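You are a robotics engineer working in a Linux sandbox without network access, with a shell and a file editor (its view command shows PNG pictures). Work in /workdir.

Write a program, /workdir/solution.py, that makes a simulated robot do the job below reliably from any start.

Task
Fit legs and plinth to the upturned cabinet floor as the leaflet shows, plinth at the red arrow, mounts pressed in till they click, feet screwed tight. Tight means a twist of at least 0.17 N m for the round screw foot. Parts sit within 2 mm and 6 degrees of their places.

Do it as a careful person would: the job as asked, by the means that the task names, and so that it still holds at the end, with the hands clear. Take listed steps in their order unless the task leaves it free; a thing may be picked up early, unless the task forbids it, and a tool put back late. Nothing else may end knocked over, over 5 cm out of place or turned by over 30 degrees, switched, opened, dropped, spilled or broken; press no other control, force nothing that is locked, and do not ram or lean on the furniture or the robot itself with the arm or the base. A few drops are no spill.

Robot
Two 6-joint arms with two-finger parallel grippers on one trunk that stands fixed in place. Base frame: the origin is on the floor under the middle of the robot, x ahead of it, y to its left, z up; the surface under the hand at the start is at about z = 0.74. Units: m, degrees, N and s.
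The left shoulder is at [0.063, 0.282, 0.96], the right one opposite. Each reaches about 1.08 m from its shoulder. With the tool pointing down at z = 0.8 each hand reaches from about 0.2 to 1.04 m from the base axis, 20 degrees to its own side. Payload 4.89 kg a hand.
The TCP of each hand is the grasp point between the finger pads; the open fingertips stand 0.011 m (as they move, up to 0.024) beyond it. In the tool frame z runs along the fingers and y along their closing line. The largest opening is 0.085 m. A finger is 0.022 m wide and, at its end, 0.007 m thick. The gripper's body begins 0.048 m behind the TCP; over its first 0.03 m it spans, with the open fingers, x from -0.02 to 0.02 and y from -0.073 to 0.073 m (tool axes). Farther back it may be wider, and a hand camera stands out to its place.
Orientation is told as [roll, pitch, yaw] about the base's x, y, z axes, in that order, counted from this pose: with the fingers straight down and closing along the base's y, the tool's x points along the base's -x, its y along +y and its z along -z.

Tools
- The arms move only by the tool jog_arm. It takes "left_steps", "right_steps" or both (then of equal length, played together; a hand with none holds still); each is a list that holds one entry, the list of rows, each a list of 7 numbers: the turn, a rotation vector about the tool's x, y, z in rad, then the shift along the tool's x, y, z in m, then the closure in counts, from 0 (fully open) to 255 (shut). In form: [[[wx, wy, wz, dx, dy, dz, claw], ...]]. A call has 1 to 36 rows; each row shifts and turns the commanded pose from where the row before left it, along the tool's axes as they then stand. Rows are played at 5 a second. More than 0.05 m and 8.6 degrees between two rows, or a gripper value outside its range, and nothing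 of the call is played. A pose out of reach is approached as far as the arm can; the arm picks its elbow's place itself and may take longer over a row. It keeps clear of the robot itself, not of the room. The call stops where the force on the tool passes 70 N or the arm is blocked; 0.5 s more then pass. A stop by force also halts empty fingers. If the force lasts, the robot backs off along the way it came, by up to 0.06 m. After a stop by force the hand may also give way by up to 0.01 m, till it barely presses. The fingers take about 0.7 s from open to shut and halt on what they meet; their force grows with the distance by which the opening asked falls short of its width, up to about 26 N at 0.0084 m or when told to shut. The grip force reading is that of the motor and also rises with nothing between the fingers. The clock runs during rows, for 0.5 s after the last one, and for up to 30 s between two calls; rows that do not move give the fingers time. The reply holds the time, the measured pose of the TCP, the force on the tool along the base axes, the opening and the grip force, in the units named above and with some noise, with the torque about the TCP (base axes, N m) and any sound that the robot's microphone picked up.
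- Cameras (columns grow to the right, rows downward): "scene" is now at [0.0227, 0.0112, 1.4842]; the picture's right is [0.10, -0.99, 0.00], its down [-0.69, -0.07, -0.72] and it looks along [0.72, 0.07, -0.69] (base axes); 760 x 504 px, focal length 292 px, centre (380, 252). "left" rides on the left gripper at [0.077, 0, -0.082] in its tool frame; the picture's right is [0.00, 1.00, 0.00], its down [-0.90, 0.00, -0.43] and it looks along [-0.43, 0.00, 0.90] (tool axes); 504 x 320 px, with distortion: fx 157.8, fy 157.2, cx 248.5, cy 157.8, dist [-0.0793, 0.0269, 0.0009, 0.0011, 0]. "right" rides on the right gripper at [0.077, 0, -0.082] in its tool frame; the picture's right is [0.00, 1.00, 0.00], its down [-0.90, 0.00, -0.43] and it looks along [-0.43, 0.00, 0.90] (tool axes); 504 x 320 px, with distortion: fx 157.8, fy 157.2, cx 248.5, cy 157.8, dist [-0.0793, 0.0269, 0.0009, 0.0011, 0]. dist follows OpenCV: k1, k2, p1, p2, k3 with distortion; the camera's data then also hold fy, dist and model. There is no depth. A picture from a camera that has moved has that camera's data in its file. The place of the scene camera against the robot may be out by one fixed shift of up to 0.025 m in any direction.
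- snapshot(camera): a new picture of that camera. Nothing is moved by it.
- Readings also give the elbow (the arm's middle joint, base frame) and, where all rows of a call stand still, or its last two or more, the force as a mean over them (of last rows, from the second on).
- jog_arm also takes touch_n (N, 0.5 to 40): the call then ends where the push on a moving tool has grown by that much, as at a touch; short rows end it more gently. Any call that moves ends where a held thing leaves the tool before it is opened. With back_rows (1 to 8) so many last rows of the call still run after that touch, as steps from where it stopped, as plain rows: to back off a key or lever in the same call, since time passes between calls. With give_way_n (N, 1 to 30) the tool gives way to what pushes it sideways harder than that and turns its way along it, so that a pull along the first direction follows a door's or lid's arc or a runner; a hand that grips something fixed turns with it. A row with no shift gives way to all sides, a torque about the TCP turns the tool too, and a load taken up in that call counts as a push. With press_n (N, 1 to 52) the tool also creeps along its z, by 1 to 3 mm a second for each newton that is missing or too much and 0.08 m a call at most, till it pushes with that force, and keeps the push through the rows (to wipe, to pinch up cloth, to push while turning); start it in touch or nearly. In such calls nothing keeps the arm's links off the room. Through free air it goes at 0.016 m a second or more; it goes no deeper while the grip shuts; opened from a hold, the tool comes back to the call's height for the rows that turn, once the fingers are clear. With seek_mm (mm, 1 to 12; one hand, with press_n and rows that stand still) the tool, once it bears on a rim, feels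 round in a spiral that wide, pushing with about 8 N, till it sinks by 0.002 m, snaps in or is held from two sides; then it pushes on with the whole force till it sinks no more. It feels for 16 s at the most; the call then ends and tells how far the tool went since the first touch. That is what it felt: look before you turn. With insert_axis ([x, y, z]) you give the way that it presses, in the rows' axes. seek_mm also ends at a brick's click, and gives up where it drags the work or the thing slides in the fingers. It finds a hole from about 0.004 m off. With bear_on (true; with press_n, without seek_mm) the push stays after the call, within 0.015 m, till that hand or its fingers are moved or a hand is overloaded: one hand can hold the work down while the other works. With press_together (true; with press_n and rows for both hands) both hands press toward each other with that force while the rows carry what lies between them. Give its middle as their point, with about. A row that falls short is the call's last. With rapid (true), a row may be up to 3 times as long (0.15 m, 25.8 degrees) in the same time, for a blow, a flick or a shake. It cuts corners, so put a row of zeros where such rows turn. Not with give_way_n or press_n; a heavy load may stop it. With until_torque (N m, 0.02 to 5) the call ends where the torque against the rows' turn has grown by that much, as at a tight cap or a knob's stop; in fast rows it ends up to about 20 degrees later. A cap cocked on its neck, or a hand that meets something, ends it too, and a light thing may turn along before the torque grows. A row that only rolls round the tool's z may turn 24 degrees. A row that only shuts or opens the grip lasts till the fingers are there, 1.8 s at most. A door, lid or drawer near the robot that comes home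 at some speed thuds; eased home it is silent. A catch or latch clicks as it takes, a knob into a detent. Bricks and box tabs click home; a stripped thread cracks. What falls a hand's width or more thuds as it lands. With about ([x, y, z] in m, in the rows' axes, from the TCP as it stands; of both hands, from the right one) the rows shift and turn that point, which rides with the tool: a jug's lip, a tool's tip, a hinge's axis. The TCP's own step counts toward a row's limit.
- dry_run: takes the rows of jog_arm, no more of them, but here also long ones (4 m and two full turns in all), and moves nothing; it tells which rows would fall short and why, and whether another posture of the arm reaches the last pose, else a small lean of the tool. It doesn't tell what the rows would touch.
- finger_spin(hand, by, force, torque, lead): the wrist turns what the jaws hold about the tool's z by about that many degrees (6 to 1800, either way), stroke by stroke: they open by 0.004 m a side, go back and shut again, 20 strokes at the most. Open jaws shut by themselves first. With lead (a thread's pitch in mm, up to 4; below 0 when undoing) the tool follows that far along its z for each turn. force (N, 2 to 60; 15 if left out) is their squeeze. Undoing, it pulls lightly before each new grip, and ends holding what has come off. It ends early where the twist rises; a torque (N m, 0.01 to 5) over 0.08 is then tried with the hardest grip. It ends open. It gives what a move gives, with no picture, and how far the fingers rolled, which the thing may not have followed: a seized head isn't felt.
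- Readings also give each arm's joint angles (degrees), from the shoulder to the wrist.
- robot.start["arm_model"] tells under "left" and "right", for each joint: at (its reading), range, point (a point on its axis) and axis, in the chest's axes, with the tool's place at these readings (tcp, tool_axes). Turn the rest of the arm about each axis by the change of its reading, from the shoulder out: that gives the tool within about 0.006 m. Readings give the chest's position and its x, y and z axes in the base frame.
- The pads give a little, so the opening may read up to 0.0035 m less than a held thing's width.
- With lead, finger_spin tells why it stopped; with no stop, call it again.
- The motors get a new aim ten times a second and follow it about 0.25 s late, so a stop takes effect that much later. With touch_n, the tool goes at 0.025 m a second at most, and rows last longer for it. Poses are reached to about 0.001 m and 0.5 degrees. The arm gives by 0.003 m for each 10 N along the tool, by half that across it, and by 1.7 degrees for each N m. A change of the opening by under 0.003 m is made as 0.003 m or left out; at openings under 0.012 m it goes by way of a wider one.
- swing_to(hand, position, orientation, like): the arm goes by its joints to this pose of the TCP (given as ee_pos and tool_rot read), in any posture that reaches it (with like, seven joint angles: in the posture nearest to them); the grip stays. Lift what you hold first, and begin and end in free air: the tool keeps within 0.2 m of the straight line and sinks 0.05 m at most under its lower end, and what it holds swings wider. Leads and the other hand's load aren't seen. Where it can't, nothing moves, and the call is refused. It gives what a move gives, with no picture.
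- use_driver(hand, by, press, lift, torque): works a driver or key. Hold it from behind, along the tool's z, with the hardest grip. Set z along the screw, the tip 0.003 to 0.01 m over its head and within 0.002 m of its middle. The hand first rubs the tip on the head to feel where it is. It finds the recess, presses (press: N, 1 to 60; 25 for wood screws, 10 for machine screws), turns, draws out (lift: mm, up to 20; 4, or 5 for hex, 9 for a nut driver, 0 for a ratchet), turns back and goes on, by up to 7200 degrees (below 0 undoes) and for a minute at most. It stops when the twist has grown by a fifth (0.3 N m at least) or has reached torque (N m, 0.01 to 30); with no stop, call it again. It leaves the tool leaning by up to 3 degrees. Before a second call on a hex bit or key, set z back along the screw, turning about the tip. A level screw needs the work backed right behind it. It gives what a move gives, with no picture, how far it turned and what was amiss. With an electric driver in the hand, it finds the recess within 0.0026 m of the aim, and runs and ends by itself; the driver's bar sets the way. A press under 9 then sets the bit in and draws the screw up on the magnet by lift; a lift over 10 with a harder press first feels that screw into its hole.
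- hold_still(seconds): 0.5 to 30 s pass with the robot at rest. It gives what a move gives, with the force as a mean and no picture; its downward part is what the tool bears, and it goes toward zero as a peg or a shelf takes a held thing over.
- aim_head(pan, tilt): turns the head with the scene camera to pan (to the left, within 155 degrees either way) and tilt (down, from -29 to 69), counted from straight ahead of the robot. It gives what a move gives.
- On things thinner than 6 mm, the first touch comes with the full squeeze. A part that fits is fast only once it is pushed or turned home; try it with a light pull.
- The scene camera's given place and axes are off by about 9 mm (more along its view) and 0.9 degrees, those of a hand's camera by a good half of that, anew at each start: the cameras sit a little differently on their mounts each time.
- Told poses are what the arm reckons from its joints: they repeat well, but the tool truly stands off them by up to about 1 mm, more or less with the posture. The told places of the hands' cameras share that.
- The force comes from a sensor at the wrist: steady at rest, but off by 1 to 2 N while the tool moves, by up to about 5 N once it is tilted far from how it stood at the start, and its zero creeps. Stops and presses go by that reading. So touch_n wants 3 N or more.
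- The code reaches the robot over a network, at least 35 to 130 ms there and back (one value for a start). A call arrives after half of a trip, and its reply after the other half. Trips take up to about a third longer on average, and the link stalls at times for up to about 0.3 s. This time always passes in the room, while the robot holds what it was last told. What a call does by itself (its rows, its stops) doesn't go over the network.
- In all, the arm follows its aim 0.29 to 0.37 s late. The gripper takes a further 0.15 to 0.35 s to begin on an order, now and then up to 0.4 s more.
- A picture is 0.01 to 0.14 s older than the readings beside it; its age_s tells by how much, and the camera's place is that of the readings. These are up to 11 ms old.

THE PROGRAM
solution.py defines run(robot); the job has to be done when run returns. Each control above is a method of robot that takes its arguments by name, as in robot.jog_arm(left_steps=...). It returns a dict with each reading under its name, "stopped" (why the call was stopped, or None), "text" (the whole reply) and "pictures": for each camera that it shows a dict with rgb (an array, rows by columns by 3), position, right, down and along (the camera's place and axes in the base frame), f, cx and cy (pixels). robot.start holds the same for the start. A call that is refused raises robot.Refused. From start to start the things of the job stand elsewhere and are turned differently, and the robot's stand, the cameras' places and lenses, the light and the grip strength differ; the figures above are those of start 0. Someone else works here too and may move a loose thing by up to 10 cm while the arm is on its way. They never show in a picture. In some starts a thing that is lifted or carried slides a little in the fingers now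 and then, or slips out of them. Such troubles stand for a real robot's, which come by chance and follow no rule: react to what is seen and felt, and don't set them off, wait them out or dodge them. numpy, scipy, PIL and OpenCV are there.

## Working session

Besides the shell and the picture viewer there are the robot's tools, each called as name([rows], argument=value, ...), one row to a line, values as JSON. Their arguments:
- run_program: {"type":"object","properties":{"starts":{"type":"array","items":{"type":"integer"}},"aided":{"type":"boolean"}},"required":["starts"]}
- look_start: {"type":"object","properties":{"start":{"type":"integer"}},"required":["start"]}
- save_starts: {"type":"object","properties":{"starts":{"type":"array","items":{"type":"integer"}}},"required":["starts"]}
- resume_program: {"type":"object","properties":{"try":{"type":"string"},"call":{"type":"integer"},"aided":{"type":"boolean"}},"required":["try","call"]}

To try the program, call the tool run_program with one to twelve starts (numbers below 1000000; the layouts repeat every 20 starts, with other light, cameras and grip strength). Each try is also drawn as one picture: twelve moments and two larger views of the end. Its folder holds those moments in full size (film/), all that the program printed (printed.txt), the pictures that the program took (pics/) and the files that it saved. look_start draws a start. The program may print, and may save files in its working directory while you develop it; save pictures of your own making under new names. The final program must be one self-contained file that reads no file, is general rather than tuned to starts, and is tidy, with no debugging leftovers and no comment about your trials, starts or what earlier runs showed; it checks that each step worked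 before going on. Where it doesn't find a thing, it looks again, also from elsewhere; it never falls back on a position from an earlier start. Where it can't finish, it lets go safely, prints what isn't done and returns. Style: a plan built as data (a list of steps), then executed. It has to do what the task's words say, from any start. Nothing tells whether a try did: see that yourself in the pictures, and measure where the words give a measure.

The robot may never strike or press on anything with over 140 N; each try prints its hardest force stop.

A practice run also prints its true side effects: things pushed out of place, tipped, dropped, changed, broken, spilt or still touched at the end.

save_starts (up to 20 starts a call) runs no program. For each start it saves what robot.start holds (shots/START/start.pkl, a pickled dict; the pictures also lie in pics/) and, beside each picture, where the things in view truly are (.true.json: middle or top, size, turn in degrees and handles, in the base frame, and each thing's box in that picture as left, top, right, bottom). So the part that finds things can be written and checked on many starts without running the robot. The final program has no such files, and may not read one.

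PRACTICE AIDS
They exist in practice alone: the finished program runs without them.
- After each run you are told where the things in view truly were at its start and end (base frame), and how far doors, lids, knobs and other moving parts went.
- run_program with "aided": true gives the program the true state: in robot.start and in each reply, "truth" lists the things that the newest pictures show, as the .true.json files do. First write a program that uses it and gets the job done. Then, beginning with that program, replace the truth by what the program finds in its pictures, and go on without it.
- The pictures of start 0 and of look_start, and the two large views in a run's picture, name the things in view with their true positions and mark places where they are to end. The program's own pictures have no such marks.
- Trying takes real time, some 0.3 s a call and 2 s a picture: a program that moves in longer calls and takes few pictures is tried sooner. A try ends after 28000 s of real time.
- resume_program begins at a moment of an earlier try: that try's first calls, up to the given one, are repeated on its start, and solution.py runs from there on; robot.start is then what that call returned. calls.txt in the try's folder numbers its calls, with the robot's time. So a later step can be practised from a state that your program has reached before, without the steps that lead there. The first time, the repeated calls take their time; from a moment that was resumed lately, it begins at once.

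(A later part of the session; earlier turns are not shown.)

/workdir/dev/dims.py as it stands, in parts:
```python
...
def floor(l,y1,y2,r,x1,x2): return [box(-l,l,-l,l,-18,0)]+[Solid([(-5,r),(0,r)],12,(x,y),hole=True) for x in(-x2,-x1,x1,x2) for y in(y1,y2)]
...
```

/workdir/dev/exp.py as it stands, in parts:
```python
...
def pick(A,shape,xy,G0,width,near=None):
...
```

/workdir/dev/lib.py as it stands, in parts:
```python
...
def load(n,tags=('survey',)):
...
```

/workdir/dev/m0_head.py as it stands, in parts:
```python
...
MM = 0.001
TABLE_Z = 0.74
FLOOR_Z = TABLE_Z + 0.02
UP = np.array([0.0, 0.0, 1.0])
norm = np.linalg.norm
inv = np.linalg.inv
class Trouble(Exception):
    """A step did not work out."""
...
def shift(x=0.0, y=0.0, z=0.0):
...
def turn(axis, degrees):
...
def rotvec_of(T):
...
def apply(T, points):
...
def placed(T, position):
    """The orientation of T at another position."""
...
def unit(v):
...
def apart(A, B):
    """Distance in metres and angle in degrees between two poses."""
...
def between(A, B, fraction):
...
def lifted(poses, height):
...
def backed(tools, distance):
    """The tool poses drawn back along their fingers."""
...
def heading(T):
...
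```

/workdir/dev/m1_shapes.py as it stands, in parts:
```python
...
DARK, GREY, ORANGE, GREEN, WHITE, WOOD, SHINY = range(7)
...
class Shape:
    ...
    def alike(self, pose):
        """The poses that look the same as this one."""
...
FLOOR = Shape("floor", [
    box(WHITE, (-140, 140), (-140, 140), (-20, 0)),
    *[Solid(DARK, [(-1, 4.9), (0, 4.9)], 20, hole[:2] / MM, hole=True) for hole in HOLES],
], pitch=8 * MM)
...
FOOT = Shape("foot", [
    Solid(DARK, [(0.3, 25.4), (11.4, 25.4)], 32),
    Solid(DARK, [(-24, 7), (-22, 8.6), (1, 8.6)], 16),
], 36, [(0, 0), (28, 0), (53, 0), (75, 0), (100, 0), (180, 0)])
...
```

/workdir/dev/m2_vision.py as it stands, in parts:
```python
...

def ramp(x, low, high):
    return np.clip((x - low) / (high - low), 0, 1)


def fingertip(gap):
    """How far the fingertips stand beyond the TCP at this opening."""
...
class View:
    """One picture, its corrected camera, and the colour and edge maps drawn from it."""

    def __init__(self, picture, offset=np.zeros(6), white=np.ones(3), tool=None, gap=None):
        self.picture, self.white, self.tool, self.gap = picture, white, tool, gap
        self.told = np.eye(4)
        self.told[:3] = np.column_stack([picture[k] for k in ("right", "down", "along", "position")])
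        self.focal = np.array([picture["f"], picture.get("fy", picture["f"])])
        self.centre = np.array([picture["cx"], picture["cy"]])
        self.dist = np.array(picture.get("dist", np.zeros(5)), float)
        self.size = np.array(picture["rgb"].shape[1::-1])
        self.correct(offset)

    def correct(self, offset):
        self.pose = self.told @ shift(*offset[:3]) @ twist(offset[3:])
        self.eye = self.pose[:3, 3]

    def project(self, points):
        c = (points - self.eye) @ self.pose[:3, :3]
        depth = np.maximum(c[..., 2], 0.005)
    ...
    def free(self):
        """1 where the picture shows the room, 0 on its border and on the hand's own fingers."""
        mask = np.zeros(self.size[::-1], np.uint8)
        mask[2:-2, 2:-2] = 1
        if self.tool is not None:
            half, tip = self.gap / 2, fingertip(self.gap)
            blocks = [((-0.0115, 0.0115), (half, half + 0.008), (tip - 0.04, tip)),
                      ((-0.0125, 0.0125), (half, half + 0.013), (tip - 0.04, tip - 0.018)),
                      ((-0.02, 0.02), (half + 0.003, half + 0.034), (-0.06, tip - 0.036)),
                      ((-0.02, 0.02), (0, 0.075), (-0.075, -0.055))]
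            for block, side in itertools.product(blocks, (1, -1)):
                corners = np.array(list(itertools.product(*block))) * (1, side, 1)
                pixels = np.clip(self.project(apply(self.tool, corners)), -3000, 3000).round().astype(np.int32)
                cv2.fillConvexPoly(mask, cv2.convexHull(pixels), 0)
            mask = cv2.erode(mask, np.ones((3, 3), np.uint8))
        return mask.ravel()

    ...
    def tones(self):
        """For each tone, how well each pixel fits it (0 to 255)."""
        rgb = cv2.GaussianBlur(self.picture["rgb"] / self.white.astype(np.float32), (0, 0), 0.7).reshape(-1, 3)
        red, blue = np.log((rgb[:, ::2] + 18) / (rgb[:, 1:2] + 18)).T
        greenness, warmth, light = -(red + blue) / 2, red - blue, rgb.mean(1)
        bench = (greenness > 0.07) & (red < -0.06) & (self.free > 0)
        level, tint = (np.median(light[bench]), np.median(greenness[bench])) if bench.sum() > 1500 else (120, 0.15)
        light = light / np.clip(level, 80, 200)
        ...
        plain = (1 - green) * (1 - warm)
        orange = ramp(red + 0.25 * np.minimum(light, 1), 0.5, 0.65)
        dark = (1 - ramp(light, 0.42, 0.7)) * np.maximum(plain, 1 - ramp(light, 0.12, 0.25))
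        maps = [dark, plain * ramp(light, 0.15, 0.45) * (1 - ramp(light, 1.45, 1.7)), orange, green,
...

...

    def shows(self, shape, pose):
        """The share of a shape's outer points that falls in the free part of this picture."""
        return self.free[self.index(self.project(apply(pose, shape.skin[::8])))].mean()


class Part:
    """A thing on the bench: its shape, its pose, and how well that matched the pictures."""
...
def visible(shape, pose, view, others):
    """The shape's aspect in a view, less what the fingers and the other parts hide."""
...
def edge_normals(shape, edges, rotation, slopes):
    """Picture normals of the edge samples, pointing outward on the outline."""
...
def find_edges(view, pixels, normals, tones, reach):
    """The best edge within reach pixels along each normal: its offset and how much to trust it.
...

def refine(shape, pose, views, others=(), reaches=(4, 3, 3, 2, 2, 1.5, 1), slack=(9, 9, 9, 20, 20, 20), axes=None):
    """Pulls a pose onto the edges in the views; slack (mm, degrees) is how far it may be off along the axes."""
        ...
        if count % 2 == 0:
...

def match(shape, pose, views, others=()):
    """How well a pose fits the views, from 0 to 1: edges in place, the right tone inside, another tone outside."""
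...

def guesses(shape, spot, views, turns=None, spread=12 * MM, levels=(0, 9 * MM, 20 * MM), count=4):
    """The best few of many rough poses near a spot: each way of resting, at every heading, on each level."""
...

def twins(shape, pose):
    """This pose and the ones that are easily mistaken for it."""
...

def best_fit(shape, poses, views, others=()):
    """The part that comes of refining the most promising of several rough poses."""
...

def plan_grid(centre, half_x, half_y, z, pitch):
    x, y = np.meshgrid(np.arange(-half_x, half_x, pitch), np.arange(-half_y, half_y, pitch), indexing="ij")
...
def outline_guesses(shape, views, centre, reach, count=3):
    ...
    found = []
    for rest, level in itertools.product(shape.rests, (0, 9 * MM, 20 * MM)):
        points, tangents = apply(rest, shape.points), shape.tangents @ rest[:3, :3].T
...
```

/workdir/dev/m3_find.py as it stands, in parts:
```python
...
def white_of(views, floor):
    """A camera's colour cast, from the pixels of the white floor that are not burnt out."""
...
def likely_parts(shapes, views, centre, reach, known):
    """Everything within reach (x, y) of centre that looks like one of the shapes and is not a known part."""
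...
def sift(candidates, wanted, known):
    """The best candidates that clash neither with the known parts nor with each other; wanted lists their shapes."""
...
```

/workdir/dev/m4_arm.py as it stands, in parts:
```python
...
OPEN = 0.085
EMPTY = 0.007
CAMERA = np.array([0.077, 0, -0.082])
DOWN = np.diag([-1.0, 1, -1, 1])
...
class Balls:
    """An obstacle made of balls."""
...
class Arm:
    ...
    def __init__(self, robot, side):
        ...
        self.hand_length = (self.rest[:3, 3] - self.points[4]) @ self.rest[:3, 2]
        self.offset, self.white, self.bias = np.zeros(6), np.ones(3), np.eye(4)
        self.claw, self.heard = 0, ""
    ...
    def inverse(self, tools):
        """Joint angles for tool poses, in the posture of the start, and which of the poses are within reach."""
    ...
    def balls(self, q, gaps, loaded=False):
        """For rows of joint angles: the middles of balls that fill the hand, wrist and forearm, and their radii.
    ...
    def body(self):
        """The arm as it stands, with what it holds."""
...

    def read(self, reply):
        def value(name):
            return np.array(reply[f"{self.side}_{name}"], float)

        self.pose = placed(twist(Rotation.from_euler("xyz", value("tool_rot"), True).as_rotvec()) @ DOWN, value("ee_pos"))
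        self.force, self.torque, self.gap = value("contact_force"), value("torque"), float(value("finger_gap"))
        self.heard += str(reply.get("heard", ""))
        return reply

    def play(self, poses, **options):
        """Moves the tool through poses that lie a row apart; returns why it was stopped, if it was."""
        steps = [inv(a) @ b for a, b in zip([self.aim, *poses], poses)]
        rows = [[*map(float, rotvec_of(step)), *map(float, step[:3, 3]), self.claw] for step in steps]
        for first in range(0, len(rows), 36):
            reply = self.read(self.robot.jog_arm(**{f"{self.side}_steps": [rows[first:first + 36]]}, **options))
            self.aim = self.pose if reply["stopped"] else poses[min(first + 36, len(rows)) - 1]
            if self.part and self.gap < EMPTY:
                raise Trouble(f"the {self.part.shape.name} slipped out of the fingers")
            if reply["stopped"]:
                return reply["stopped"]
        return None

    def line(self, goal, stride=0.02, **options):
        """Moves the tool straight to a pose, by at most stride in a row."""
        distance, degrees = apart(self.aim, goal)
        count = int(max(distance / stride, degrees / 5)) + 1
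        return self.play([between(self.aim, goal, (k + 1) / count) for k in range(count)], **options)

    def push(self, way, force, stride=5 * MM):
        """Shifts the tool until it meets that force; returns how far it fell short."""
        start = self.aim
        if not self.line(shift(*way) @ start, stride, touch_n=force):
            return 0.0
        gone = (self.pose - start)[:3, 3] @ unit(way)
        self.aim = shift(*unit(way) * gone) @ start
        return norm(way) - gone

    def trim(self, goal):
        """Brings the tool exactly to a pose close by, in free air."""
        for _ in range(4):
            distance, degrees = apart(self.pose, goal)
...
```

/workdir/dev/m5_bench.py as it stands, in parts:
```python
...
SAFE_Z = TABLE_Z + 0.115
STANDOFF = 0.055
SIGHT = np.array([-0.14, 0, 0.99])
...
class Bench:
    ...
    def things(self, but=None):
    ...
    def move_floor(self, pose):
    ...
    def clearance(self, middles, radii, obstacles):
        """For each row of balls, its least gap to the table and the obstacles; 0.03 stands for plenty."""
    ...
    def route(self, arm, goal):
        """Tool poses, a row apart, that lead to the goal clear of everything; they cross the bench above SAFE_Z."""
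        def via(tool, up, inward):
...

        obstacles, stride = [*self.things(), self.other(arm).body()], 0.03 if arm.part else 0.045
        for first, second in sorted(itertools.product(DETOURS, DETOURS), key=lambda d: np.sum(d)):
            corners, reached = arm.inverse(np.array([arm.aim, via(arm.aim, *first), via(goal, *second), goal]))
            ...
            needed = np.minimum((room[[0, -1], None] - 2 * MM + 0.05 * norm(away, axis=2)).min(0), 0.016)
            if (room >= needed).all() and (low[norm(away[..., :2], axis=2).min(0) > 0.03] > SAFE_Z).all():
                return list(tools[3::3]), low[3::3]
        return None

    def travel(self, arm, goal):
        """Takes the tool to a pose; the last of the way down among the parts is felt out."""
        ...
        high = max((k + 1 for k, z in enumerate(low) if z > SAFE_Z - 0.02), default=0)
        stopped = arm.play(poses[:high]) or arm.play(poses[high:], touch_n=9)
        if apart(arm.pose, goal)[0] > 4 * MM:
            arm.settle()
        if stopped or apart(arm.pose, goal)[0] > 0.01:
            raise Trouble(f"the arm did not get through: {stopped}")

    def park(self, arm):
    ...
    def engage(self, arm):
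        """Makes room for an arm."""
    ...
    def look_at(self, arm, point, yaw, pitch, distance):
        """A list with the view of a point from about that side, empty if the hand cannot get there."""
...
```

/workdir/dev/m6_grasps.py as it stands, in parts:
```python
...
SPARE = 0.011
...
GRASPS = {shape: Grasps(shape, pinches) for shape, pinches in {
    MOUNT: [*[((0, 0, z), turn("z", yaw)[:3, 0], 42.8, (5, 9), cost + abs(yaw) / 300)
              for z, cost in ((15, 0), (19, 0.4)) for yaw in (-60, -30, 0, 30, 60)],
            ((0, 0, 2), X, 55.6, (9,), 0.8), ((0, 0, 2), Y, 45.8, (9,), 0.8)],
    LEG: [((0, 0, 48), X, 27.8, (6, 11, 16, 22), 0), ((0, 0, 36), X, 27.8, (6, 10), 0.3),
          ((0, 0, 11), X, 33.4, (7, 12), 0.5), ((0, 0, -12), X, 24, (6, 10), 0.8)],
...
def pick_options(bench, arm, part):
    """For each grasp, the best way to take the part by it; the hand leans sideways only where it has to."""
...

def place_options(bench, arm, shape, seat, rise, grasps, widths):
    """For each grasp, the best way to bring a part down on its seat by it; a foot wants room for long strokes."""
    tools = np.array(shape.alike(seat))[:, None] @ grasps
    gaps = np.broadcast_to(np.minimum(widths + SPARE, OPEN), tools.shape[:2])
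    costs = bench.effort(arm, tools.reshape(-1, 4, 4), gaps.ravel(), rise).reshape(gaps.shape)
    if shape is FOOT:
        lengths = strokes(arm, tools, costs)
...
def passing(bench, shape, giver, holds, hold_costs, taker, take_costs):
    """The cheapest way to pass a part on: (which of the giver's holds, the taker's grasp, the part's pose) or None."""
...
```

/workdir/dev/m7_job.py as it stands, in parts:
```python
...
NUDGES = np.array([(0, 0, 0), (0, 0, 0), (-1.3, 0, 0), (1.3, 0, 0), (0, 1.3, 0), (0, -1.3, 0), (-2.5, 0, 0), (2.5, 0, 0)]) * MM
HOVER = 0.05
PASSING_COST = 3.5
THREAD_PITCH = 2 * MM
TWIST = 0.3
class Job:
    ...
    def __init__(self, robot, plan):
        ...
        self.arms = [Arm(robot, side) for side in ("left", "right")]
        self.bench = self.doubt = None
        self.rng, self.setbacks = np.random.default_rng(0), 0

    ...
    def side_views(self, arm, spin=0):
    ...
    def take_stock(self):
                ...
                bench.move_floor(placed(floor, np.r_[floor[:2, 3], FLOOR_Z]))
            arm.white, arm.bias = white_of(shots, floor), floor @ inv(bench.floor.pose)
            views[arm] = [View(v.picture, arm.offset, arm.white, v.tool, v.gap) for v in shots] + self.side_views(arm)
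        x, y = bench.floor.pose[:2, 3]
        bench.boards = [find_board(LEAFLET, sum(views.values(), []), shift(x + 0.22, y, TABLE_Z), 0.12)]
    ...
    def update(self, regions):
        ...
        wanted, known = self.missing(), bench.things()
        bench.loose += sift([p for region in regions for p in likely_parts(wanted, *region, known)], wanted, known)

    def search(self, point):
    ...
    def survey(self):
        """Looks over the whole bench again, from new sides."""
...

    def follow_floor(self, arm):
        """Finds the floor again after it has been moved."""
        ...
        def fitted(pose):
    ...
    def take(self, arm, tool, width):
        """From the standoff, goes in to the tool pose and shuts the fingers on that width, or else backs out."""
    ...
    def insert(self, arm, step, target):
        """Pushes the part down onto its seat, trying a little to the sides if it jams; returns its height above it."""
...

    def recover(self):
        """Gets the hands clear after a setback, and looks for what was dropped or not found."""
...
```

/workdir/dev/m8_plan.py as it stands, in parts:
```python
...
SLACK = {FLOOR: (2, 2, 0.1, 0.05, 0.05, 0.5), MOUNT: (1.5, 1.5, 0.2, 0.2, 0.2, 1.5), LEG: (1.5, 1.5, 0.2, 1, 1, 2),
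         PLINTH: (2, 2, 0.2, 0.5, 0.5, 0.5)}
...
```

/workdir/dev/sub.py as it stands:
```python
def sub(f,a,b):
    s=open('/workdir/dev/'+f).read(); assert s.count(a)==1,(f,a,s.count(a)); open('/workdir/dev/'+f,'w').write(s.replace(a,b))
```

```bash
cd /workdir && cp -r dev dev_014 && cat dev/sub.py && cat > /tmp/e1.py <<'E'
import sys; sys.path.insert(0,'/workdir/dev')
from sub import sub
F='m2_vision.py'
sub(F,'''    """One picture, its corrected camera, and the colour and edge maps drawn from it."""

    def __init__(self, picture, offset=np.zeros(6), white=np.ones(3), tool=None, gap=None):
        self.picture, self.white, self.tool, self.gap = picture, white, tool, gap
        self.told = np.eye(4)
        self.told[:3] = np.column_stack([picture[k] for k in ("right", "down", "along", "position")])
''','''    """One picture, its corrected camera, and the colour and edge maps drawn from it.

    hands lists the hands in it as (told tool pose, opening); frame takes told places to the ones worked with.
    Views that are given one and the same error share a camera whose place is mended as shapes are fitted to them.
    """

    def __init__(self, picture, offset=np.zeros(6), white=np.ones(3), hands=(), frame=np.eye(4), error=None):
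        self.picture, self.white, self.hands, self.frame, self.error = picture, white, hands, frame, error
        self.told = np.eye(4)
        self.told[:3] = np.column_stack([picture[k] for k in ("right", "down", "along", "position")])
''')
sub(F,'''        self.pose = self.told @ shift(*offset[:3]) @ twist(offset[3:])
        self.eye = self.pose[:3, 3]
''','''        self.pose = self.frame @ self.told @ shift(*offset[:3]) @ twist(offset[3:])

    @property
    def eye(self):
        return self.pose[:3, 3] if self.error is None else apply(self.pose, self.error)
''')
sub(F,'''on its border and on the hand's own fingers."""''','''on its border and on the hands."""''')
sub(F,'''        if self.tool is not None:
            half, tip = self.gap / 2, fingertip(self.gap)
''','''        for tool, gap in self.hands:
            half, tip = gap / 2, fingertip(gap)
''')
sub(F,'''                pixels = np.clip(self.project(apply(self.tool, corners)), -3000, 3000).round().astype(np.int32)
''','''                pixels = np.clip(self.project(apply(self.frame @ tool, corners)), -3000, 3000).round().astype(np.int32)
''')
sub(F,'''        orange = ramp(red + 0.25 * np.minimum(light, 1), 0.5, 0.65)
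''','''        glaring = ramp(red + 0.45 * blue, 0, 0.05) * ramp(red, 0.1, 0.15) * ramp(light, 0.8, 1)
        orange = np.maximum(ramp(red + 0.25 * np.minimum(light, 1), 0.5, 0.65), 0.7 * glaring)
''')
sub(F,'''
    def shows(self, shape, pose):
        """The share of a shape's outer points that falls in the free part of this picture."""
        return self.free[self.index(self.project(apply(pose, shape.skin[::8])))].mean()
''','')
src=open('/workdir/dev/'+F).read()
a=src.index('def refine('); b=src.index('def match(')
src=src[:a]+'''def refine(shape, pose, views, others=(), reaches=(4, 3, 2, 2), slack=(9, 9, 9, 20, 20, 20)):
    """Pulls a pose onto the edges in the views; slack (mm, degrees) is how far it may be off along and about the axes."""
    spread = np.r_[np.array(slack[:3]) * MM, np.radians(slack[3:]), np.full(3, 1.5 * MM)]
    first, error = Part(shape, pose), next((v.error for v in views if v.error is not None), np.zeros(3))
    for count, reach in enumerate(reaches):
        if count % 2 == 0:
            aspects = [visible(shape, pose, view, others) for view in views]
        middle, rows = apply(pose, shape.middle), []
        for view, (edges, outline, _) in zip(views, aspects):
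            if len(edges) > 8:
                points = apply(pose, shape.points[edges])
                pixels, slopes = view.slopes(points)
                normals = edge_normals(shape, edges, pose[:3, :3].T, slopes)
                push = (slopes * normals[:, None]).sum(2)
                found = find_edges(view, pixels, normals, np.where(outline, shape.edge_tones[edges], SHINY), reach)
                rows.append(np.column_stack([push, np.cross(points - middle, push),
                                             -push @ view.pose[:3, :3] * (view.error is not None), *found]))
        if not rows:
            break
        rows = np.vstack(rows)
        J, offsets, trust = rows[:, :9] * spread, rows[:, 9], rows[:, 10]
        drift, step = np.r_[middle - first.middle, rotvec_of(pose @ inv(first.pose)), error] / spread, np.zeros(9)
        for _ in range(4):
            weights = trust / (1 + ((offsets - J @ step) / (0.35 * reach)) ** 2) / max(reach - 1, 1)
            step = np.linalg.solve((J.T * weights) @ J + np.eye(9), J.T @ (weights * offsets) - drift)
        step *= spread
        pose = shift(*(middle + step[:3])) @ twist(step[3:6]) @ shift(*-middle) @ pose
        error += step[6:]
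    return pose


'''+src[b:]
a=src.index('def guesses('); b=src.index('def twins(')
src=src[:a]+'''def scan(shape, poses, moves, views, count, spacing):
    """The few of the poses that fit the views best, each shifted by the best of the moves, spacing degrees apart."""
    R, origins = poses[:, :3, :3].transpose(0, 2, 1), poses[:, :3, 3]
    scores = np.zeros((len(poses), len(moves)))
    for view in views:
        eyes = (R @ (view.eye - origins)[..., None])[..., 0]
        edges, outline, skin = map(np.array, zip(*map(shape.rough_aspect, eyes)))
        slopes = view.slopes((shape.middle @ R + origins).mean(0))[1]
        offsets = np.round(moves @ slopes).astype(np.int32) @ np.array([1, view.size[0]], np.int32)

        def lookup(maps, points, nudge=0.0, layer=0):
            index = view.index(view.project(points @ R + origins[:, None]) + nudge) + layer * len(view.free)
            return maps.take(index.astype(np.int32)[..., None] + offsets, mode="clip")

        phases = (edge_normals(shape, edges, R, slopes) @ (1, -1j)).astype(np.complex64) ** 2
        scores += (phases[:, None] @ lookup(view.grain, shape.points[edges]))[:, 0].real / edges.shape[1]
        scores += lookup(view.tones, shape.skin[skin], 0, shape.skin_tones[skin]).mean(1, np.float32) * 0.5 / 255
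        nudge = 3 * edge_normals(shape, outline, R, slopes)
        scores -= lookup(view.tones, shape.points[outline], nudge, shape.tone).mean(1, np.float32) * 0.2 / 255
    found = []
    for k in np.argsort(-scores.max(1))[:30]:
        pose = shift(*moves[scores[k].argmax()]) @ poses[k]
        if len(found) < count and all(apart(pose, twin)[1] > spacing for p in found for twin in shape.alike(p)):
            found.append(pose)
    return found


def guesses(shape, spot, views, spread=12 * MM, count=4):
    """The best few of many rough poses near a spot: each way of resting, at every heading, on each level."""
    turns = [turn("z", yaw) @ rest for rest in shape.rests
             for yaw in np.arange(0, 360 / shape.symmetry if abs(rest[2, 2]) > 0.99 else 360, 15)]
    poses = [placed(T, np.r_[(spot - apply(T, shape.middle))[:2], TABLE_Z - apply(T, shape.corners)[:, 2].min()]) for T in turns]
    steps = np.linspace(-spread, spread, 7)
    return scan(shape, np.array(poses), np.array(list(itertools.product(steps, steps, LEVELS))), views, count, 20)


def slips(shape, grip, views):
    """The best few of the rough poses that a part may have slid and tipped to between the pads."""
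    poses = [turn("y", pitch) @ twin for twin in twins(shape, grip) for pitch in range(-44, 45, 4)]
    moves = np.array(list(itertools.product(range(-18, 19, 2), [0], range(-10, 31, 2)))) * MM
    return scan(shape, np.array(poses), moves, views, 3, 7)


'''+src[b:]
a=src.index('def best_fit('); b=src.index('def plan_grid(')
src=src[:a]+'''def best_fit(shape, poses, views, others=(), slack=(9, 9, 9, 20, 20, 20)):
    """The part that comes of refining the most promising of several rough poses."""
    refined = (refine(shape, pose, views, others, (4, 3, 2, 2), slack) for pose in poses)
    pose = refine(shape, max(refined, key=lambda p: match(shape, p, views, others)), views, others, (2, 2, 1.5, 1), slack)
    return Part(shape, pose, match(shape, pose, views, others))


'''+src[b:]
src=src.replace("itertools.product(shape.rests, (0, 9 * MM, 20 * MM))","itertools.product(shape.rests, LEVELS)")
src=src.replace('''vision

def ramp''','''vision

LEVELS = (0, 9 * MM, 20 * MM)  # the table, a tray, the floor


def ramp''')
open('/workdir/dev/'+F,'w').write(src)

F='m4_arm.py'
sub(F,'''np.zeros(6), np.ones(3), np.eye(4)''','''np.zeros(6), np.ones(3), np.zeros(3)''')
src=open('/workdir/dev/'+F).read()
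a=src.index('    def read(')
src=src[:a]+'''    def read(self, reply):
        def value(name):
            return np.array(reply[f"{self.side}_{name}"], float)

        turned = twist(Rotation.from_euler("xyz", value("tool_rot"), True).as_rotvec())
        self.pose = placed(turned @ DOWN, value("ee_pos") - self.bias)
        self.force, self.torque, self.gap = value("contact_force"), value("torque"), float(value("finger_gap"))
        self.heard += str(reply.get("heard", ""))
        return reply

    def play(self, poses, **options):
        """Moves the tool through poses that lie a row apart; returns why it was stopped, if it was."""
        steps = [inv(a) @ b for a, b in zip([self.aim, *poses], poses)]
        rows = [[*map(float, rotvec_of(step)), *map(float, step[:3, 3]), self.claw] for step in steps]
        for first in range(0, len(rows), 36):
            reply = self.read(self.robot.jog_arm(**{f"{self.side}_steps": [rows[first:first + 36]]}, **options))
            self.aim = self.pose if reply["stopped"] or "press_n" in options else poses[min(first + 36, len(rows)) - 1]
            if self.part and self.gap < EMPTY:
                raise Trouble(f"the {self.part.shape.name} slipped out of the fingers")
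            if reply["stopped"]:
                return reply["stopped"]
        return None

    def line(self, goal, stride=0.02, **options):
        """Moves the tool straight to a pose, by at most stride in a row."""
        distance, degrees = apart(self.aim, goal)
        count = int(max(distance / stride, degrees / 5)) + 1
        return self.play([between(self.aim, goal, (k + 1) / count) for k in range(count)], **options)

    def push(self, way, force, stride=5 * MM):
        """Shifts the tool until it meets that force; returns how far it fell short."""
        goal = shift(*way) @ self.aim
        return (goal - self.pose)[:3, 3] @ unit(way) if self.line(goal, stride, touch_n=force) else 0.0

    def trim(self, goal, tolerance=0.3 * MM):
        """Brings the tool to within tolerance (and as many degrees as mm) of a pose close by, in free air."""
        for count in range(4):
            if count == 1:
                self.settle()
            distance, degrees = apart(self.pose, goal)
            if max(distance, degrees * MM) < tolerance:
                return
            if count or apart(self.pose, self.aim)[0] < 2 * MM:
                self.aim = self.pose
                if self.line(goal, 5 * MM, touch_n=9):
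                    break
        if apart(self.pose, goal)[0] > tolerance + 2 * MM:
            raise Trouble("the arm did not get to its place")

    def twist(self, axis):
        """The torque on the tool about the upright line through that point."""
        return (self.torque + np.cross(self.pose[:3, 3] - axis, self.force))[2]

    def settle(self, seconds=0.5):
        self.read(self.robot.hold_still(seconds=seconds))

    def fingers(self, gap):
        """Opens the fingers to about that gap, letting go, or shuts them for a gap of 0."""
        self.claw, self.part = int(np.interp(gap, (0, OPEN), (255, 0))), None
        self.play([self.aim])

    def look(self, holder=None, error=None):
        """A view from the hand's camera; with a holder, it is set in the tool frame of that arm."""
        (holder or self).settle()
        picture = self.read(self.robot.snapshot(camera=self.side))["pictures"][self.side]
        hands = [(shift(*self.bias) @ arm.pose, arm.gap) for arm in {self, holder or self}]
        frame = (inv(holder.pose) if holder else np.eye(4)) @ shift(*-self.bias)
        return View(picture, self.offset, self.white, hands, frame, error)
'''
open('/workdir/dev/'+F,'w').write(src)
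E
python3 /tmp/e1.py; grep -n "refine(" dev/m*.py | cut -c1-170; grep -n "snapshot" runs/014_start106/calls.txt | head -2; python3 - <<'E'
import pickle
d=pickle.load(open('/workdir/data/s100.pkl','rb')); print(d.keys(), d['shots'][0].keys())
E
grep -rn "snapshot" dev/exp.py dev/survey_solution.py | head
```

```text
def sub(f,a,b):
    s=open('/workdir/dev/'+f).read(); assert s.count(a)==1,(f,a,s.count(a)); open('/workdir/dev/'+f,'w').write(s.replace(a,b))
dev/m2_vision.py:181:def refine(shape, pose, views, others=(), reaches=(4, 3, 2, 2), slack=(9, 9, 9, 20, 20, 20)):
dev/m2_vision.py:291:    refined = (refine(shape, pose, views, others, (4, 3, 2, 2), slack) for pose in poses)
dev/m2_vision.py:292:    pose = refine(shape, max(refined, key=lambda p: match(shape, p, views, others)), views, others, (2, 2, 1.5, 1), slack)
dev/m3_find.py:126:    pose = refine(shape, pose, views, (), (3, 2, 2, 1.5), (4, 4, 1, 0.2, 0.2, 1.5))
dev/m7_job.py:105:        seen = refine(FLOOR, rough, views, (), (3, 2, 2, 1.5, 1), (3, 3, 0.1, 0.05, 0.05, 1))
dev/m7_job.py:134:            pose = refine(shape, pose, [view], others, (4, 3, 2, 2, 1.5, 1), (5, 1, 5, 3, 8, 5), arm.pose)
dev/m7_job.py:215:        seen = refine(shape, part.pose, [*views, view], others, (3, 2, 2, 1.5, 1), (3, 3, 3, 4, 4, 4))
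dev/m7_job.py:298:        seen = refine(host.shape, expected, [view], others, (3, 2, 2, 1.5, 1), SLACK[host.shape])
dev/m7_job.py:338:        poses = [refine(part.shape, lifted(target, h), [view], others, (3, 2, 2, 1.5, 1), (1, 1, 3, 1.5, 1.5, 3)) for h in heights]
1:1 0.1 s snapshot
5:5 7.5 s snapshot
dict_keys(['shots', 'truth', 'scene', 'start']) dict_keys(['position', 'right', 'down', 'along', 'f', 'cx', 'cy', 'fy', 'dist', 'model', 'age_s', 'rgb', 'p', 'R', 'q', 'side', 'tag', 'gap'])
dev/exp.py:8:            if name!='snapshot' and (s.loud or rep.get('stopped')):
dev/survey_solution.py:55:        pic = s.r.snapshot(camera=s.side)['pictures'][s.side]
dev/survey_solution.py:100:        r = robot.snapshot(camera=A.side)
dev/survey_solution.py:123:    pic = robot.snapshot(camera='scene')['pictures']['scene']
```

```bash
cd /workdir && sed -n 98,104p dev/survey_solution.py; cat > /tmp/e2.py <<'E'
import sys; sys.path.insert(0,'/workdir/dev')
from sub import sub
F='m4_arm.py'
sub(F,'''        for count in range(4):
            if count == 1:
                self.settle()
            distance, degrees = apart(self.pose, goal)
            if max(distance, degrees * MM) < tolerance:
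                return
            if count or apart(self.pose, self.aim)[0] < 2 * MM:
                self.aim = self.pose
                if self.line(goal, 5 * MM, touch_n=9):
                    break
        if apart''','''        for _ in range(4):
            if apart(self.pose, self.aim)[0] > 2 * MM:
                self.settle()
            distance, degrees = apart(self.pose, goal)
            if max(distance, degrees * MM) < tolerance:
                return
            self.aim = self.pose
            if self.line(goal, 5 * MM, touch_n=9):
                break
        if apart''')
F='m5_bench.py'
sub(F,'''        """Tool poses, a row apart, that lead to the goal clear of everything; they cross the bench above SAFE_Z."""''',
'''        """Tool poses, a row apart, that lead to the goal clear of everything, and the arm's lowest point at each.

        Where it can, the way crosses the bench above SAFE_Z.
        """''')
sub(F,'''        obstacles, stride = [*self.things(), self.other(arm).body()], 0.03 if arm.part else 0.045
''','''        obstacles, stride, fallback = [*self.things(), self.other(arm).body()], 0.03 if arm.part else 0.045, None
''')
sub(F,'''            if (room >= needed).all() and (low[norm(away[..., :2], axis=2).min(0) > 0.03] > SAFE_Z).all():
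                return list(tools[3::3]), low[3::3]
        return None
''','''            if (room >= needed).all():
                way = list(tools[3::3]), low[3::3]
                if (low[norm(away[..., :2], axis=2).min(0) > 0.03] > SAFE_Z).all():
                    return way
                fallback = way if fallback is None or (low < SAFE_Z).sum() < 3 * (fallback[1] < SAFE_Z).sum() else fallback
        return fallback
''')
sub(F,'''        stopped = arm.play(poses[:high]) or arm.play(poses[high:], touch_n=9)
        if apart(arm.pose, goal)[0] > 4 * MM:
            arm.settle()
        if stopped or apart(arm.pose, goal)[0] > 0.01:
            raise Trouble(f"the arm did not get through: {stopped}")
''','''        for leg, options in ((poses[:high], {}), (poses[high:], {"touch_n": 9})):
            if leg:
                if stopped := arm.play(leg, **options):
                    raise Trouble(f"the arm did not get through: {stopped}")
                arm.trim(leg[-1], 3 * MM)
''')
F='m6_grasps.py'
sub(F,'''def place_options(bench, arm, shape, seat, rise, grasps, widths):''','''def place_options(bench, arm, part, seat, rise, grasps, widths):''')
sub(F,'''    tools = np.array(shape.alike(seat))[:, None] @ grasps
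''','''    tools = np.array(part.shape.alike(seat))[:, None] @ grasps
''')
sub(F,'''gaps.ravel(), rise).reshape(gaps.shape)
    if shape is FOOT:''','''gaps.ravel(), rise, part).reshape(gaps.shape)
    if part.shape is FOOT:''')
open('/workdir/dev/'+F,'a').write('''

def lookout(bench, holder, watcher):
    """Poses in which the holder shows its part from three sides, and the pose from which the other hand sees them.

    The two hands lean toward each other over the white floor. Returns None if there are no such poses.
    """
    depth, distance = apply(holder.grip, holder.part.shape.middle)[2], 0.14 + holder.part.shape.radius
    sight = turn("y", -np.degrees(np.arctan2(SIGHT[0], SIGHT[2]))) @ shift(*-CAMERA)
    sites = itertools.product((0.14, 0.17, 0.2, 0.24, 0.28, 0.33), (0, 0.05, 0.1, 0.15), (50, 60, 40), (0, 20, -20), (0, 180))
    for height, near, lean, yaw, side in sorted(sites, key=lambda s: s[0] + s[1] / 2 + (abs(s[2] - 50) + abs(s[3]) / 2) / 600):
        site = (shift(*bench.floor.pose[:3, 3]) @ shift(-near, 0, height) @ turn("z", yaw + 90 * holder.sign)
                @ shift(-min(height / np.tan(np.radians(lean)), 0.13)) @ turn("y", lean) @ DOWN)
        shows = np.array([site @ turn("z", side + roll) @ shift(z=-depth) for roll in range(-90, 91, 15)])
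        q, reached = holder.inverse(shows)
        if not reached.all() or np.abs(np.diff(q, axis=0)).max() > 0.5:
            continue
        middles, radii = holder.balls(q, holder.gap, True)
        if (middles[..., 2] - radii).min() < SAFE_Z + 5 * MM or bench.clearance(middles, radii, bench.things()).min() < 0.02:
            continue
        swept = Balls(middles.reshape(-1, 3), np.tile(radii, len(q)))
        posts = np.array([site @ shift(distance) @ turn("y", -90) @ turn("z", spin) @ sight for spin in range(0, 360, 45)])
        q, reached = watcher.inverse(posts)
        room = bench.clearance(*watcher.balls(q, watcher.gap), [*bench.things(), swept])
        if (fine := reached & (room > 0.025)).any():
            return list(shows), posts[fine][posts[fine, 0, 0].argmin()]
    return None
''')

F='m7_job.py'
src=open('/workdir/dev/'+F).read()
a=src.index('NUDGES'); b=src.index('HOVER')
src=src[:a]+src[b:]
open('/workdir/dev/'+F,'w').write(src)
sub(F,'''        self.bench = self.doubt = None
''','''        self.bench = self.doubt = self.placed = None
        self.mistakes = []
''')
sub(F,'''            arm.white, arm.bias = white_of(shots, floor), floor @ inv(bench.floor.pose)
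            views[arm] = [View(v.picture, arm.offset, arm.white, v.tool, v.gap) for v in shots] + self.side_views(arm)
''','''            arm.white, arm.bias = white_of(shots, floor), arm.bias + (floor - bench.floor.pose)[:3, 3]
            views[arm] = [View(v.picture, arm.offset, arm.white, v.hands, shift(*-arm.bias)) for v in shots] + self.side_views(arm)
''')
sub(F,'''        bench.loose += sift([p for region in regions for p in likely_parts(wanted, *region, known)], wanted, known)
''','''        candidates = [p for region in regions for p in likely_parts(wanted, *region, known)]
        for part, mistake in itertools.product(candidates, self.mistakes):
            if part.shape is mistake.shape and norm(part.middle - mistake.middle) < 0.025:
                part.score *= 0.8
        bench.loose += sift(candidates, wanted, known)
''')
src=open('/workdir/dev/'+F).read()
a=src.index('    def follow_floor(')
src=src[:a]+'''    def follow_floor(self, views, rough):
        """Brings the floor's pose up to date from views that show it near a rough pose; returns whether they do."""
        seen = refine(FLOOR, rough, views, self.bench.fitted, (5, 4, 3, 2, 1.5, 1), (4, 4, 0.1, 0.05, 0.05, 1.5))
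        if match(FLOOR, seen, views, self.bench.fitted) < 0.3:
            return False
        self.bench.move_floor(shift(*seen[:2, 3], FLOOR_Z) @ turn("z", heading(seen)))
        return True

    def close_views(self, arm, part, yaws):
        """Up to two views of a part from close by."""
        views = []
        for yaw in yaws:
            if len(views) < 2:
                views += self.bench.look_at(arm, part.middle, yaw, -18, 0.16 + 0.7 * part.shape.radius)
        return views

    def inspect(self, arm, part):
        """Measures a loose part from close by; returns the views."""
        bench, shape = self.bench, part.shape
        views = self.close_views(arm, part, np.add((-45, 45, 0, 90, -90), self.rng.uniform(-25, 25) * bool(self.setbacks)))
        if views:
            poses = twins(shape, part.pose) + (guesses(shape, part.middle, views) if shape.radius < 0.06 else [])
            seen = best_fit(shape, poses, views, bench.things(part))
            if seen.score > 0.6 * min(part.score, 0.5):
                part.pose, part.score = seen.pose, seen.score
                return views
        bench.loose.remove(part)
        self.mistakes.append(part)
        self.doubt = part.middle
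        raise Trouble(f"the {shape.name} is not where it seemed to be")

    def gauge(self, arm):
        """Measures how the part sits in the fingers, with the other hand's camera and the hand's own."""
        bench, watcher, shape, error = self.bench, self.bench.other(arm), arm.part.shape, np.zeros(3)
        bench.engage(arm)
        if not (found := lookout(bench, arm, watcher)):
            raise Trouble(f"there is no room to look at the {shape.name} in the fingers")
        shows, post = found
        shows = min(shows, shows[::-1], key=lambda poses: apart(arm.aim, poses[0])[1])
        bench.travel(arm, shows[0])
        bench.travel(watcher, post)
        views = [arm.look(arm), watcher.look(arm, error)]
        for quarter in (shows[1:7], shows[7:]):
            arm.play(quarter, rapid=True)
            views.append(watcher.look(arm, error))
        bench.park(watcher)
        seen = best_fit(shape, [arm.grip, *slips(shape, arm.grip, views[1::2])], views, (), (6, 2, 6, 4, 12, 8))
        if seen.score < 0.15:
            raise Trouble(f"the {shape.name} cannot be made out in the fingers")
        arm.grip = seen.pose

    # ---- taking hold

    def seat_pose(self, seat):
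        return self.bench.floor.pose @ shift(*np.multiply(seat, MM))

    def places(self, arm, part, step, seat):
        """The options for bringing a part to its seat: by the grasp that the arm has on it, or else by every grasp."""
        grasps = GRASPS[step.shape]
        tools, widths = (inv(arm.grip)[None], np.array([arm.gap])) if arm.part is part else (grasps.tools, grasps.widths)
        return place_options(self.bench, arm, part, self.seat_pose(seat), step.entry * MM + HOVER, tools, widths)

    def choose(self, step, seats):
        """Pairs the loose parts with the open seats; returns the easiest pair and the arm that fetches its part.

        A part that lies on the floor goes first, as it may be in the way of the others.
        """
        bench, own = self.bench, GRASPS[step.shape].costs
        parts = [p for p in bench.loose if p.shape is step.shape]
        parts = [p for p in parts if bench.floor.distance(p.middle) < p.shape.radius][:1 if self.setbacks < 4 else 0] or parts
        picks = [[pick_options(bench, arm, part).costs + own for arm in self.arms] for part in parts]
        places = [[self.places(arm, parts[0], step, seat).costs for arm in self.arms] for seat in seats]
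        costs = np.array([[[min((pick[k] + place[k]).min(), pick[k].min() + min((place[1 - k] + own).min(), 30) + PASSING_COST, 99.0)
                            for k in (0, 1)] for place in places] for pick in picks])
        costs += self.rng.uniform(0, 0.4 * self.setbacks, costs.shape)
        costs += np.array([[[0.5 * abs(p.middle[1] - arm.aim[1, 3] / 2 - 0.15 * arm.sign) for arm in self.arms]] for p in parts])
        i, j = min(zip(*linear_sum_assignment(costs.min(2))), key=lambda pair: costs[pair].min())
        return parts[i], seats[j], self.arms[costs[i, j].argmin()]

    def best_grasp(self, arm, part, step, seat):
        """Which grasp to take a loose part by, the tool's pose for it and the opening."""
        grasps, other = GRASPS[part.shape], self.bench.other(arm)
        picks = pick_options(self.bench, arm, part)
        costs = picks.costs + grasps.costs + self.rng.uniform(0, 0.4 * self.setbacks, len(grasps.costs))
        if np.isinf(costs).all():
            raise Trouble(f"the {part.shape.name} cannot be got at")
        direct, onward = costs + self.places(arm, part, step, seat).costs, self.places(other, part, step, seat).costs
        best = direct.argmin() if np.isfinite(direct).any() else costs.argmin()
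        if direct.min() > costs.min() + (onward + grasps.costs).min() + PASSING_COST:
            found = passing(self.bench, part.shape, arm, list(zip(grasps.tools, grasps.widths)), costs, other, onward)
            best = found[0] if found else best
        return best, picks.tools[best], picks.gaps[best]

    def take(self, arm, tool, width):
        """From the standoff, goes in to the tool pose and shuts the fingers on that width, or else backs out."""
        opening = arm.gap
        arm.trim(backed(tool, STANDOFF))
        if arm.push(tool[:3, 2] * STANDOFF, 7) < 3 * MM:
            arm.fingers(0)
            if abs(arm.gap - width) < 4.5 * MM:
                return
            arm.fingers(opening)
        arm.line(backed(tool, STANDOFF))
        raise Trouble("the fingers did not get round the part")

    def fetch(self, step, seats):
        """Picks up a part for one of the seats; returns the arm that holds it and that seat."""
        bench, shape = self.bench, step.shape
        if not any(p.shape is shape for p in bench.loose):
            self.survey()
            if not any(p.shape is shape for p in bench.loose):
                raise Trouble(f"no {shape.name} is to be found")
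        part, seat, arm = self.choose(step, seats)
        bench.engage(arm)
        arm.fingers(OPEN)
        views = self.inspect(arm, part)
        grasp, tool, gap = self.best_grasp(arm, part, step, seat)
        self.doubt = part.middle
        bench.travel(arm, backed(tool, STANDOFF))
        view, others = arm.look(), bench.things(part)
        seen = refine(shape, part.pose, [*views, view], others, FINE, (3, 3, 3, 4, 4, 4))
        if match(shape, seen, [view], others) < 0.4 * min(part.score, 0.5):
            raise Trouble(f"the {shape.name} is no longer where it was")
        tool, part.pose = seen @ inv(part.pose) @ tool, seen
        arm.fingers(gap)
        self.take(arm, tool, GRASPS[shape].widths[grasp])
        bench.loose.remove(part)
        held = inv(GRASPS[shape].tools[grasp])
        arm.part, arm.grip = part, min(shape.alike(held), key=lambda grip: apart(arm.pose @ grip, seen)[1])
        arm.push(UP * 0.04, 25)
        self.doubt = None
        return arm, seat

    def hand_over(self, giver, take_costs):
        """Passes the part to the other hand; returns whether there was a way to."""
        bench, part = self.bench, giver.part
        taker, grasps = bench.other(giver), GRASPS[part.shape]
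        if not (found := passing(bench, part.shape, giver, [(inv(giver.grip), giver.gap)], [0], taker, take_costs)):
            return False
        grasp, width = grasps.tools[found[1]], grasps.widths[found[1]]
        bench.travel(giver, found[2] @ inv(giver.grip))
        taker.fingers(width + SPARE)
        bench.travel(taker, backed(giver.pose @ giver.grip @ grasp, STANDOFF))
        giver.settle()
        self.take(taker, giver.pose @ giver.grip @ grasp, width)
        taker.part, taker.grip = part, inv(grasp)
        self.let_go(giver)
        giver.fingers(OPEN)
        return True

    def let_go(self, arm):
        arm.fingers(arm.gap + SPARE)
        arm.push(-arm.aim[:3, 2] * STANDOFF, 12)

    def put_down(self, arm):
        """Lays what the arm holds on a free spot of the bench."""
        bench, (x, y) = self.bench, self.bench.floor.pose[:2, 3]
        tools = np.array([shift(x + dx, y + dy * arm.sign, 1) @ turn("z", yaw) @ DOWN for dx, dy, yaw in
                          itertools.product(np.linspace(-0.08, 0.12, 6), np.linspace(0, 0.48, 13), (-90, -45, 0, 45, 90))])
        middles, radii = arm.balls(arm.inverse(tools)[0], arm.gap, True)
        tools[:, 2, 3] -= (middles[..., 2] - radii).min(1) - FLOOR_Z - 0.025
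        q, reached = arm.inverse(tools)
        room = np.where(reached & arm.inverse(lifted(tools, 0.08))[1], bench.clearance(*arm.balls(q, arm.gap, True), bench.things()), -1)
        tool = tools[(room - 0.01 * np.abs(np.abs(tools[:, 1, 3] - y) - 0.3)).argmax()]
        bench.engage(arm)
        bench.travel(arm, lifted(tool, 0.08))
        arm.push(-UP * 0.13, 5, 3 * MM)
        self.doubt = arm.pose[:3, 3]
        arm.fingers(arm.gap + 2 * SPARE)
        arm.line(lifted(tool, 0.08))

    # ---- fitting

    def carry(self, arm, step, seat):
        """Brings the part above its seat, through the other hand if need be; returns the arm and the part's goal."""
        for _ in range(3):
            self.gauge(arm)
            direct, other = self.places(arm, arm.part, step, seat), self.bench.other(arm)
            if direct.costs[0] > PASSING_COST:
                onward = self.places(other, arm.part, step, seat).costs
                if direct.costs[0] > (onward + GRASPS[step.shape].costs).min() + PASSING_COST and self.hand_over(arm, onward):
                    arm = other
                    continue
            if np.isinf(direct.costs[0]):
                break
            self.bench.travel(arm, lifted(direct.tools[0], step.entry * MM + HOVER))
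            return arm, direct.tools[0] @ arm.grip
        self.put_down(arm)
        raise Trouble(f"the {step.shape.name} has to be taken another way")

    def sight_seat(self, arm, step, goal):
        """The part's goal, corrected by where the hand's camera sees the floor and the thing that takes the part."""
        bench, view, before = self.bench, arm.look(), self.bench.floor.pose
        if not self.follow_floor([view], before) and self.setbacks:
            raise Trouble("the floor is no longer where it was")
        goal = bench.floor.pose @ inv(before) @ goal
        host = min((p for p in bench.things() if p.shape is step.host), key=lambda p: norm(p.middle - goal[:3, 3]))
        others = [*bench.things(host), Part(step.shape, arm.pose @ arm.grip)]
        seen = refine(host.shape, host.pose, [view], others, FINE, SLACK[host.shape])
        move = seen @ inv(host.pose) if match(host.shape, seen, [view], others) > 0.25 else np.eye(4)
        entry = apply(move, goal[:3, 3] + UP * step.entry * MM / 2)
        return goal, placed(turn("z", heading(move)) @ goal, np.r_[entry[:2], goal[2, 3]])

    def insert(self, arm, step, target):
        raise NotImplementedError

    def measure(self, arm, part, heights=(0,)):
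        """Where a part that should be on its seat is seen, near one of these heights above it."""
        view, others = arm.look(), self.bench.things(part)
        poses = [refine(part.shape, lifted(part.pose, h), [view], others, FINE, (1, 1, 3, 1.5, 1.5, 3)) for h in heights]
        return max((Part(part.shape, pose, match(part.shape, pose, [view], others)) for pose in poses), key=lambda p: p.score)

    def fit(self, step, seats):
        """Fits one part of a step; returns the seat that it filled."""
        bench = self.bench
        arm = next((a for a in self.arms if a.part), None)
        if arm:
            seat = min(seats, key=lambda s: self.places(arm, arm.part, step, s).costs[0])
        else:
            arm, seat = self.fetch(step, seats)
        arm, goal = self.carry(arm, step, seat)
        goal, target = self.sight_seat(arm, step, goal)
        self.insert(arm, step, target)
        bench.fitted.append(Part(step.shape, goal))
        self.let_go(arm)
        self.measure(arm, bench.fitted[-1], (step.thread * MM,))
        return seat

'''+src[src.index('    def recover('):]
src=src.replace("HOVER = 0.05\n","HOVER = 0.05\nFINE = (3, 2, 2, 1.5, 1)\n")
open('/workdir/dev/'+F,'w').write(src)
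E
python3 /tmp/e2.py
```

```text
    truth = {}
    def shot(A, tag):
        r = robot.snapshot(camera=A.side)
        SHOTS.append(dict(r['pictures'][A.side], p=A.p, R=A.R, q=A.q, side=A.side, tag=tag, gap=A.rep[A.side + '_finger_gap']))
        for t in r.get('truth', []): truth[(t['name'], tuple(t['centre']))] = t
    def go(A, p, R):
        rv = Rot.from_matrix(A.R.T @ R).as_rotvec()
```

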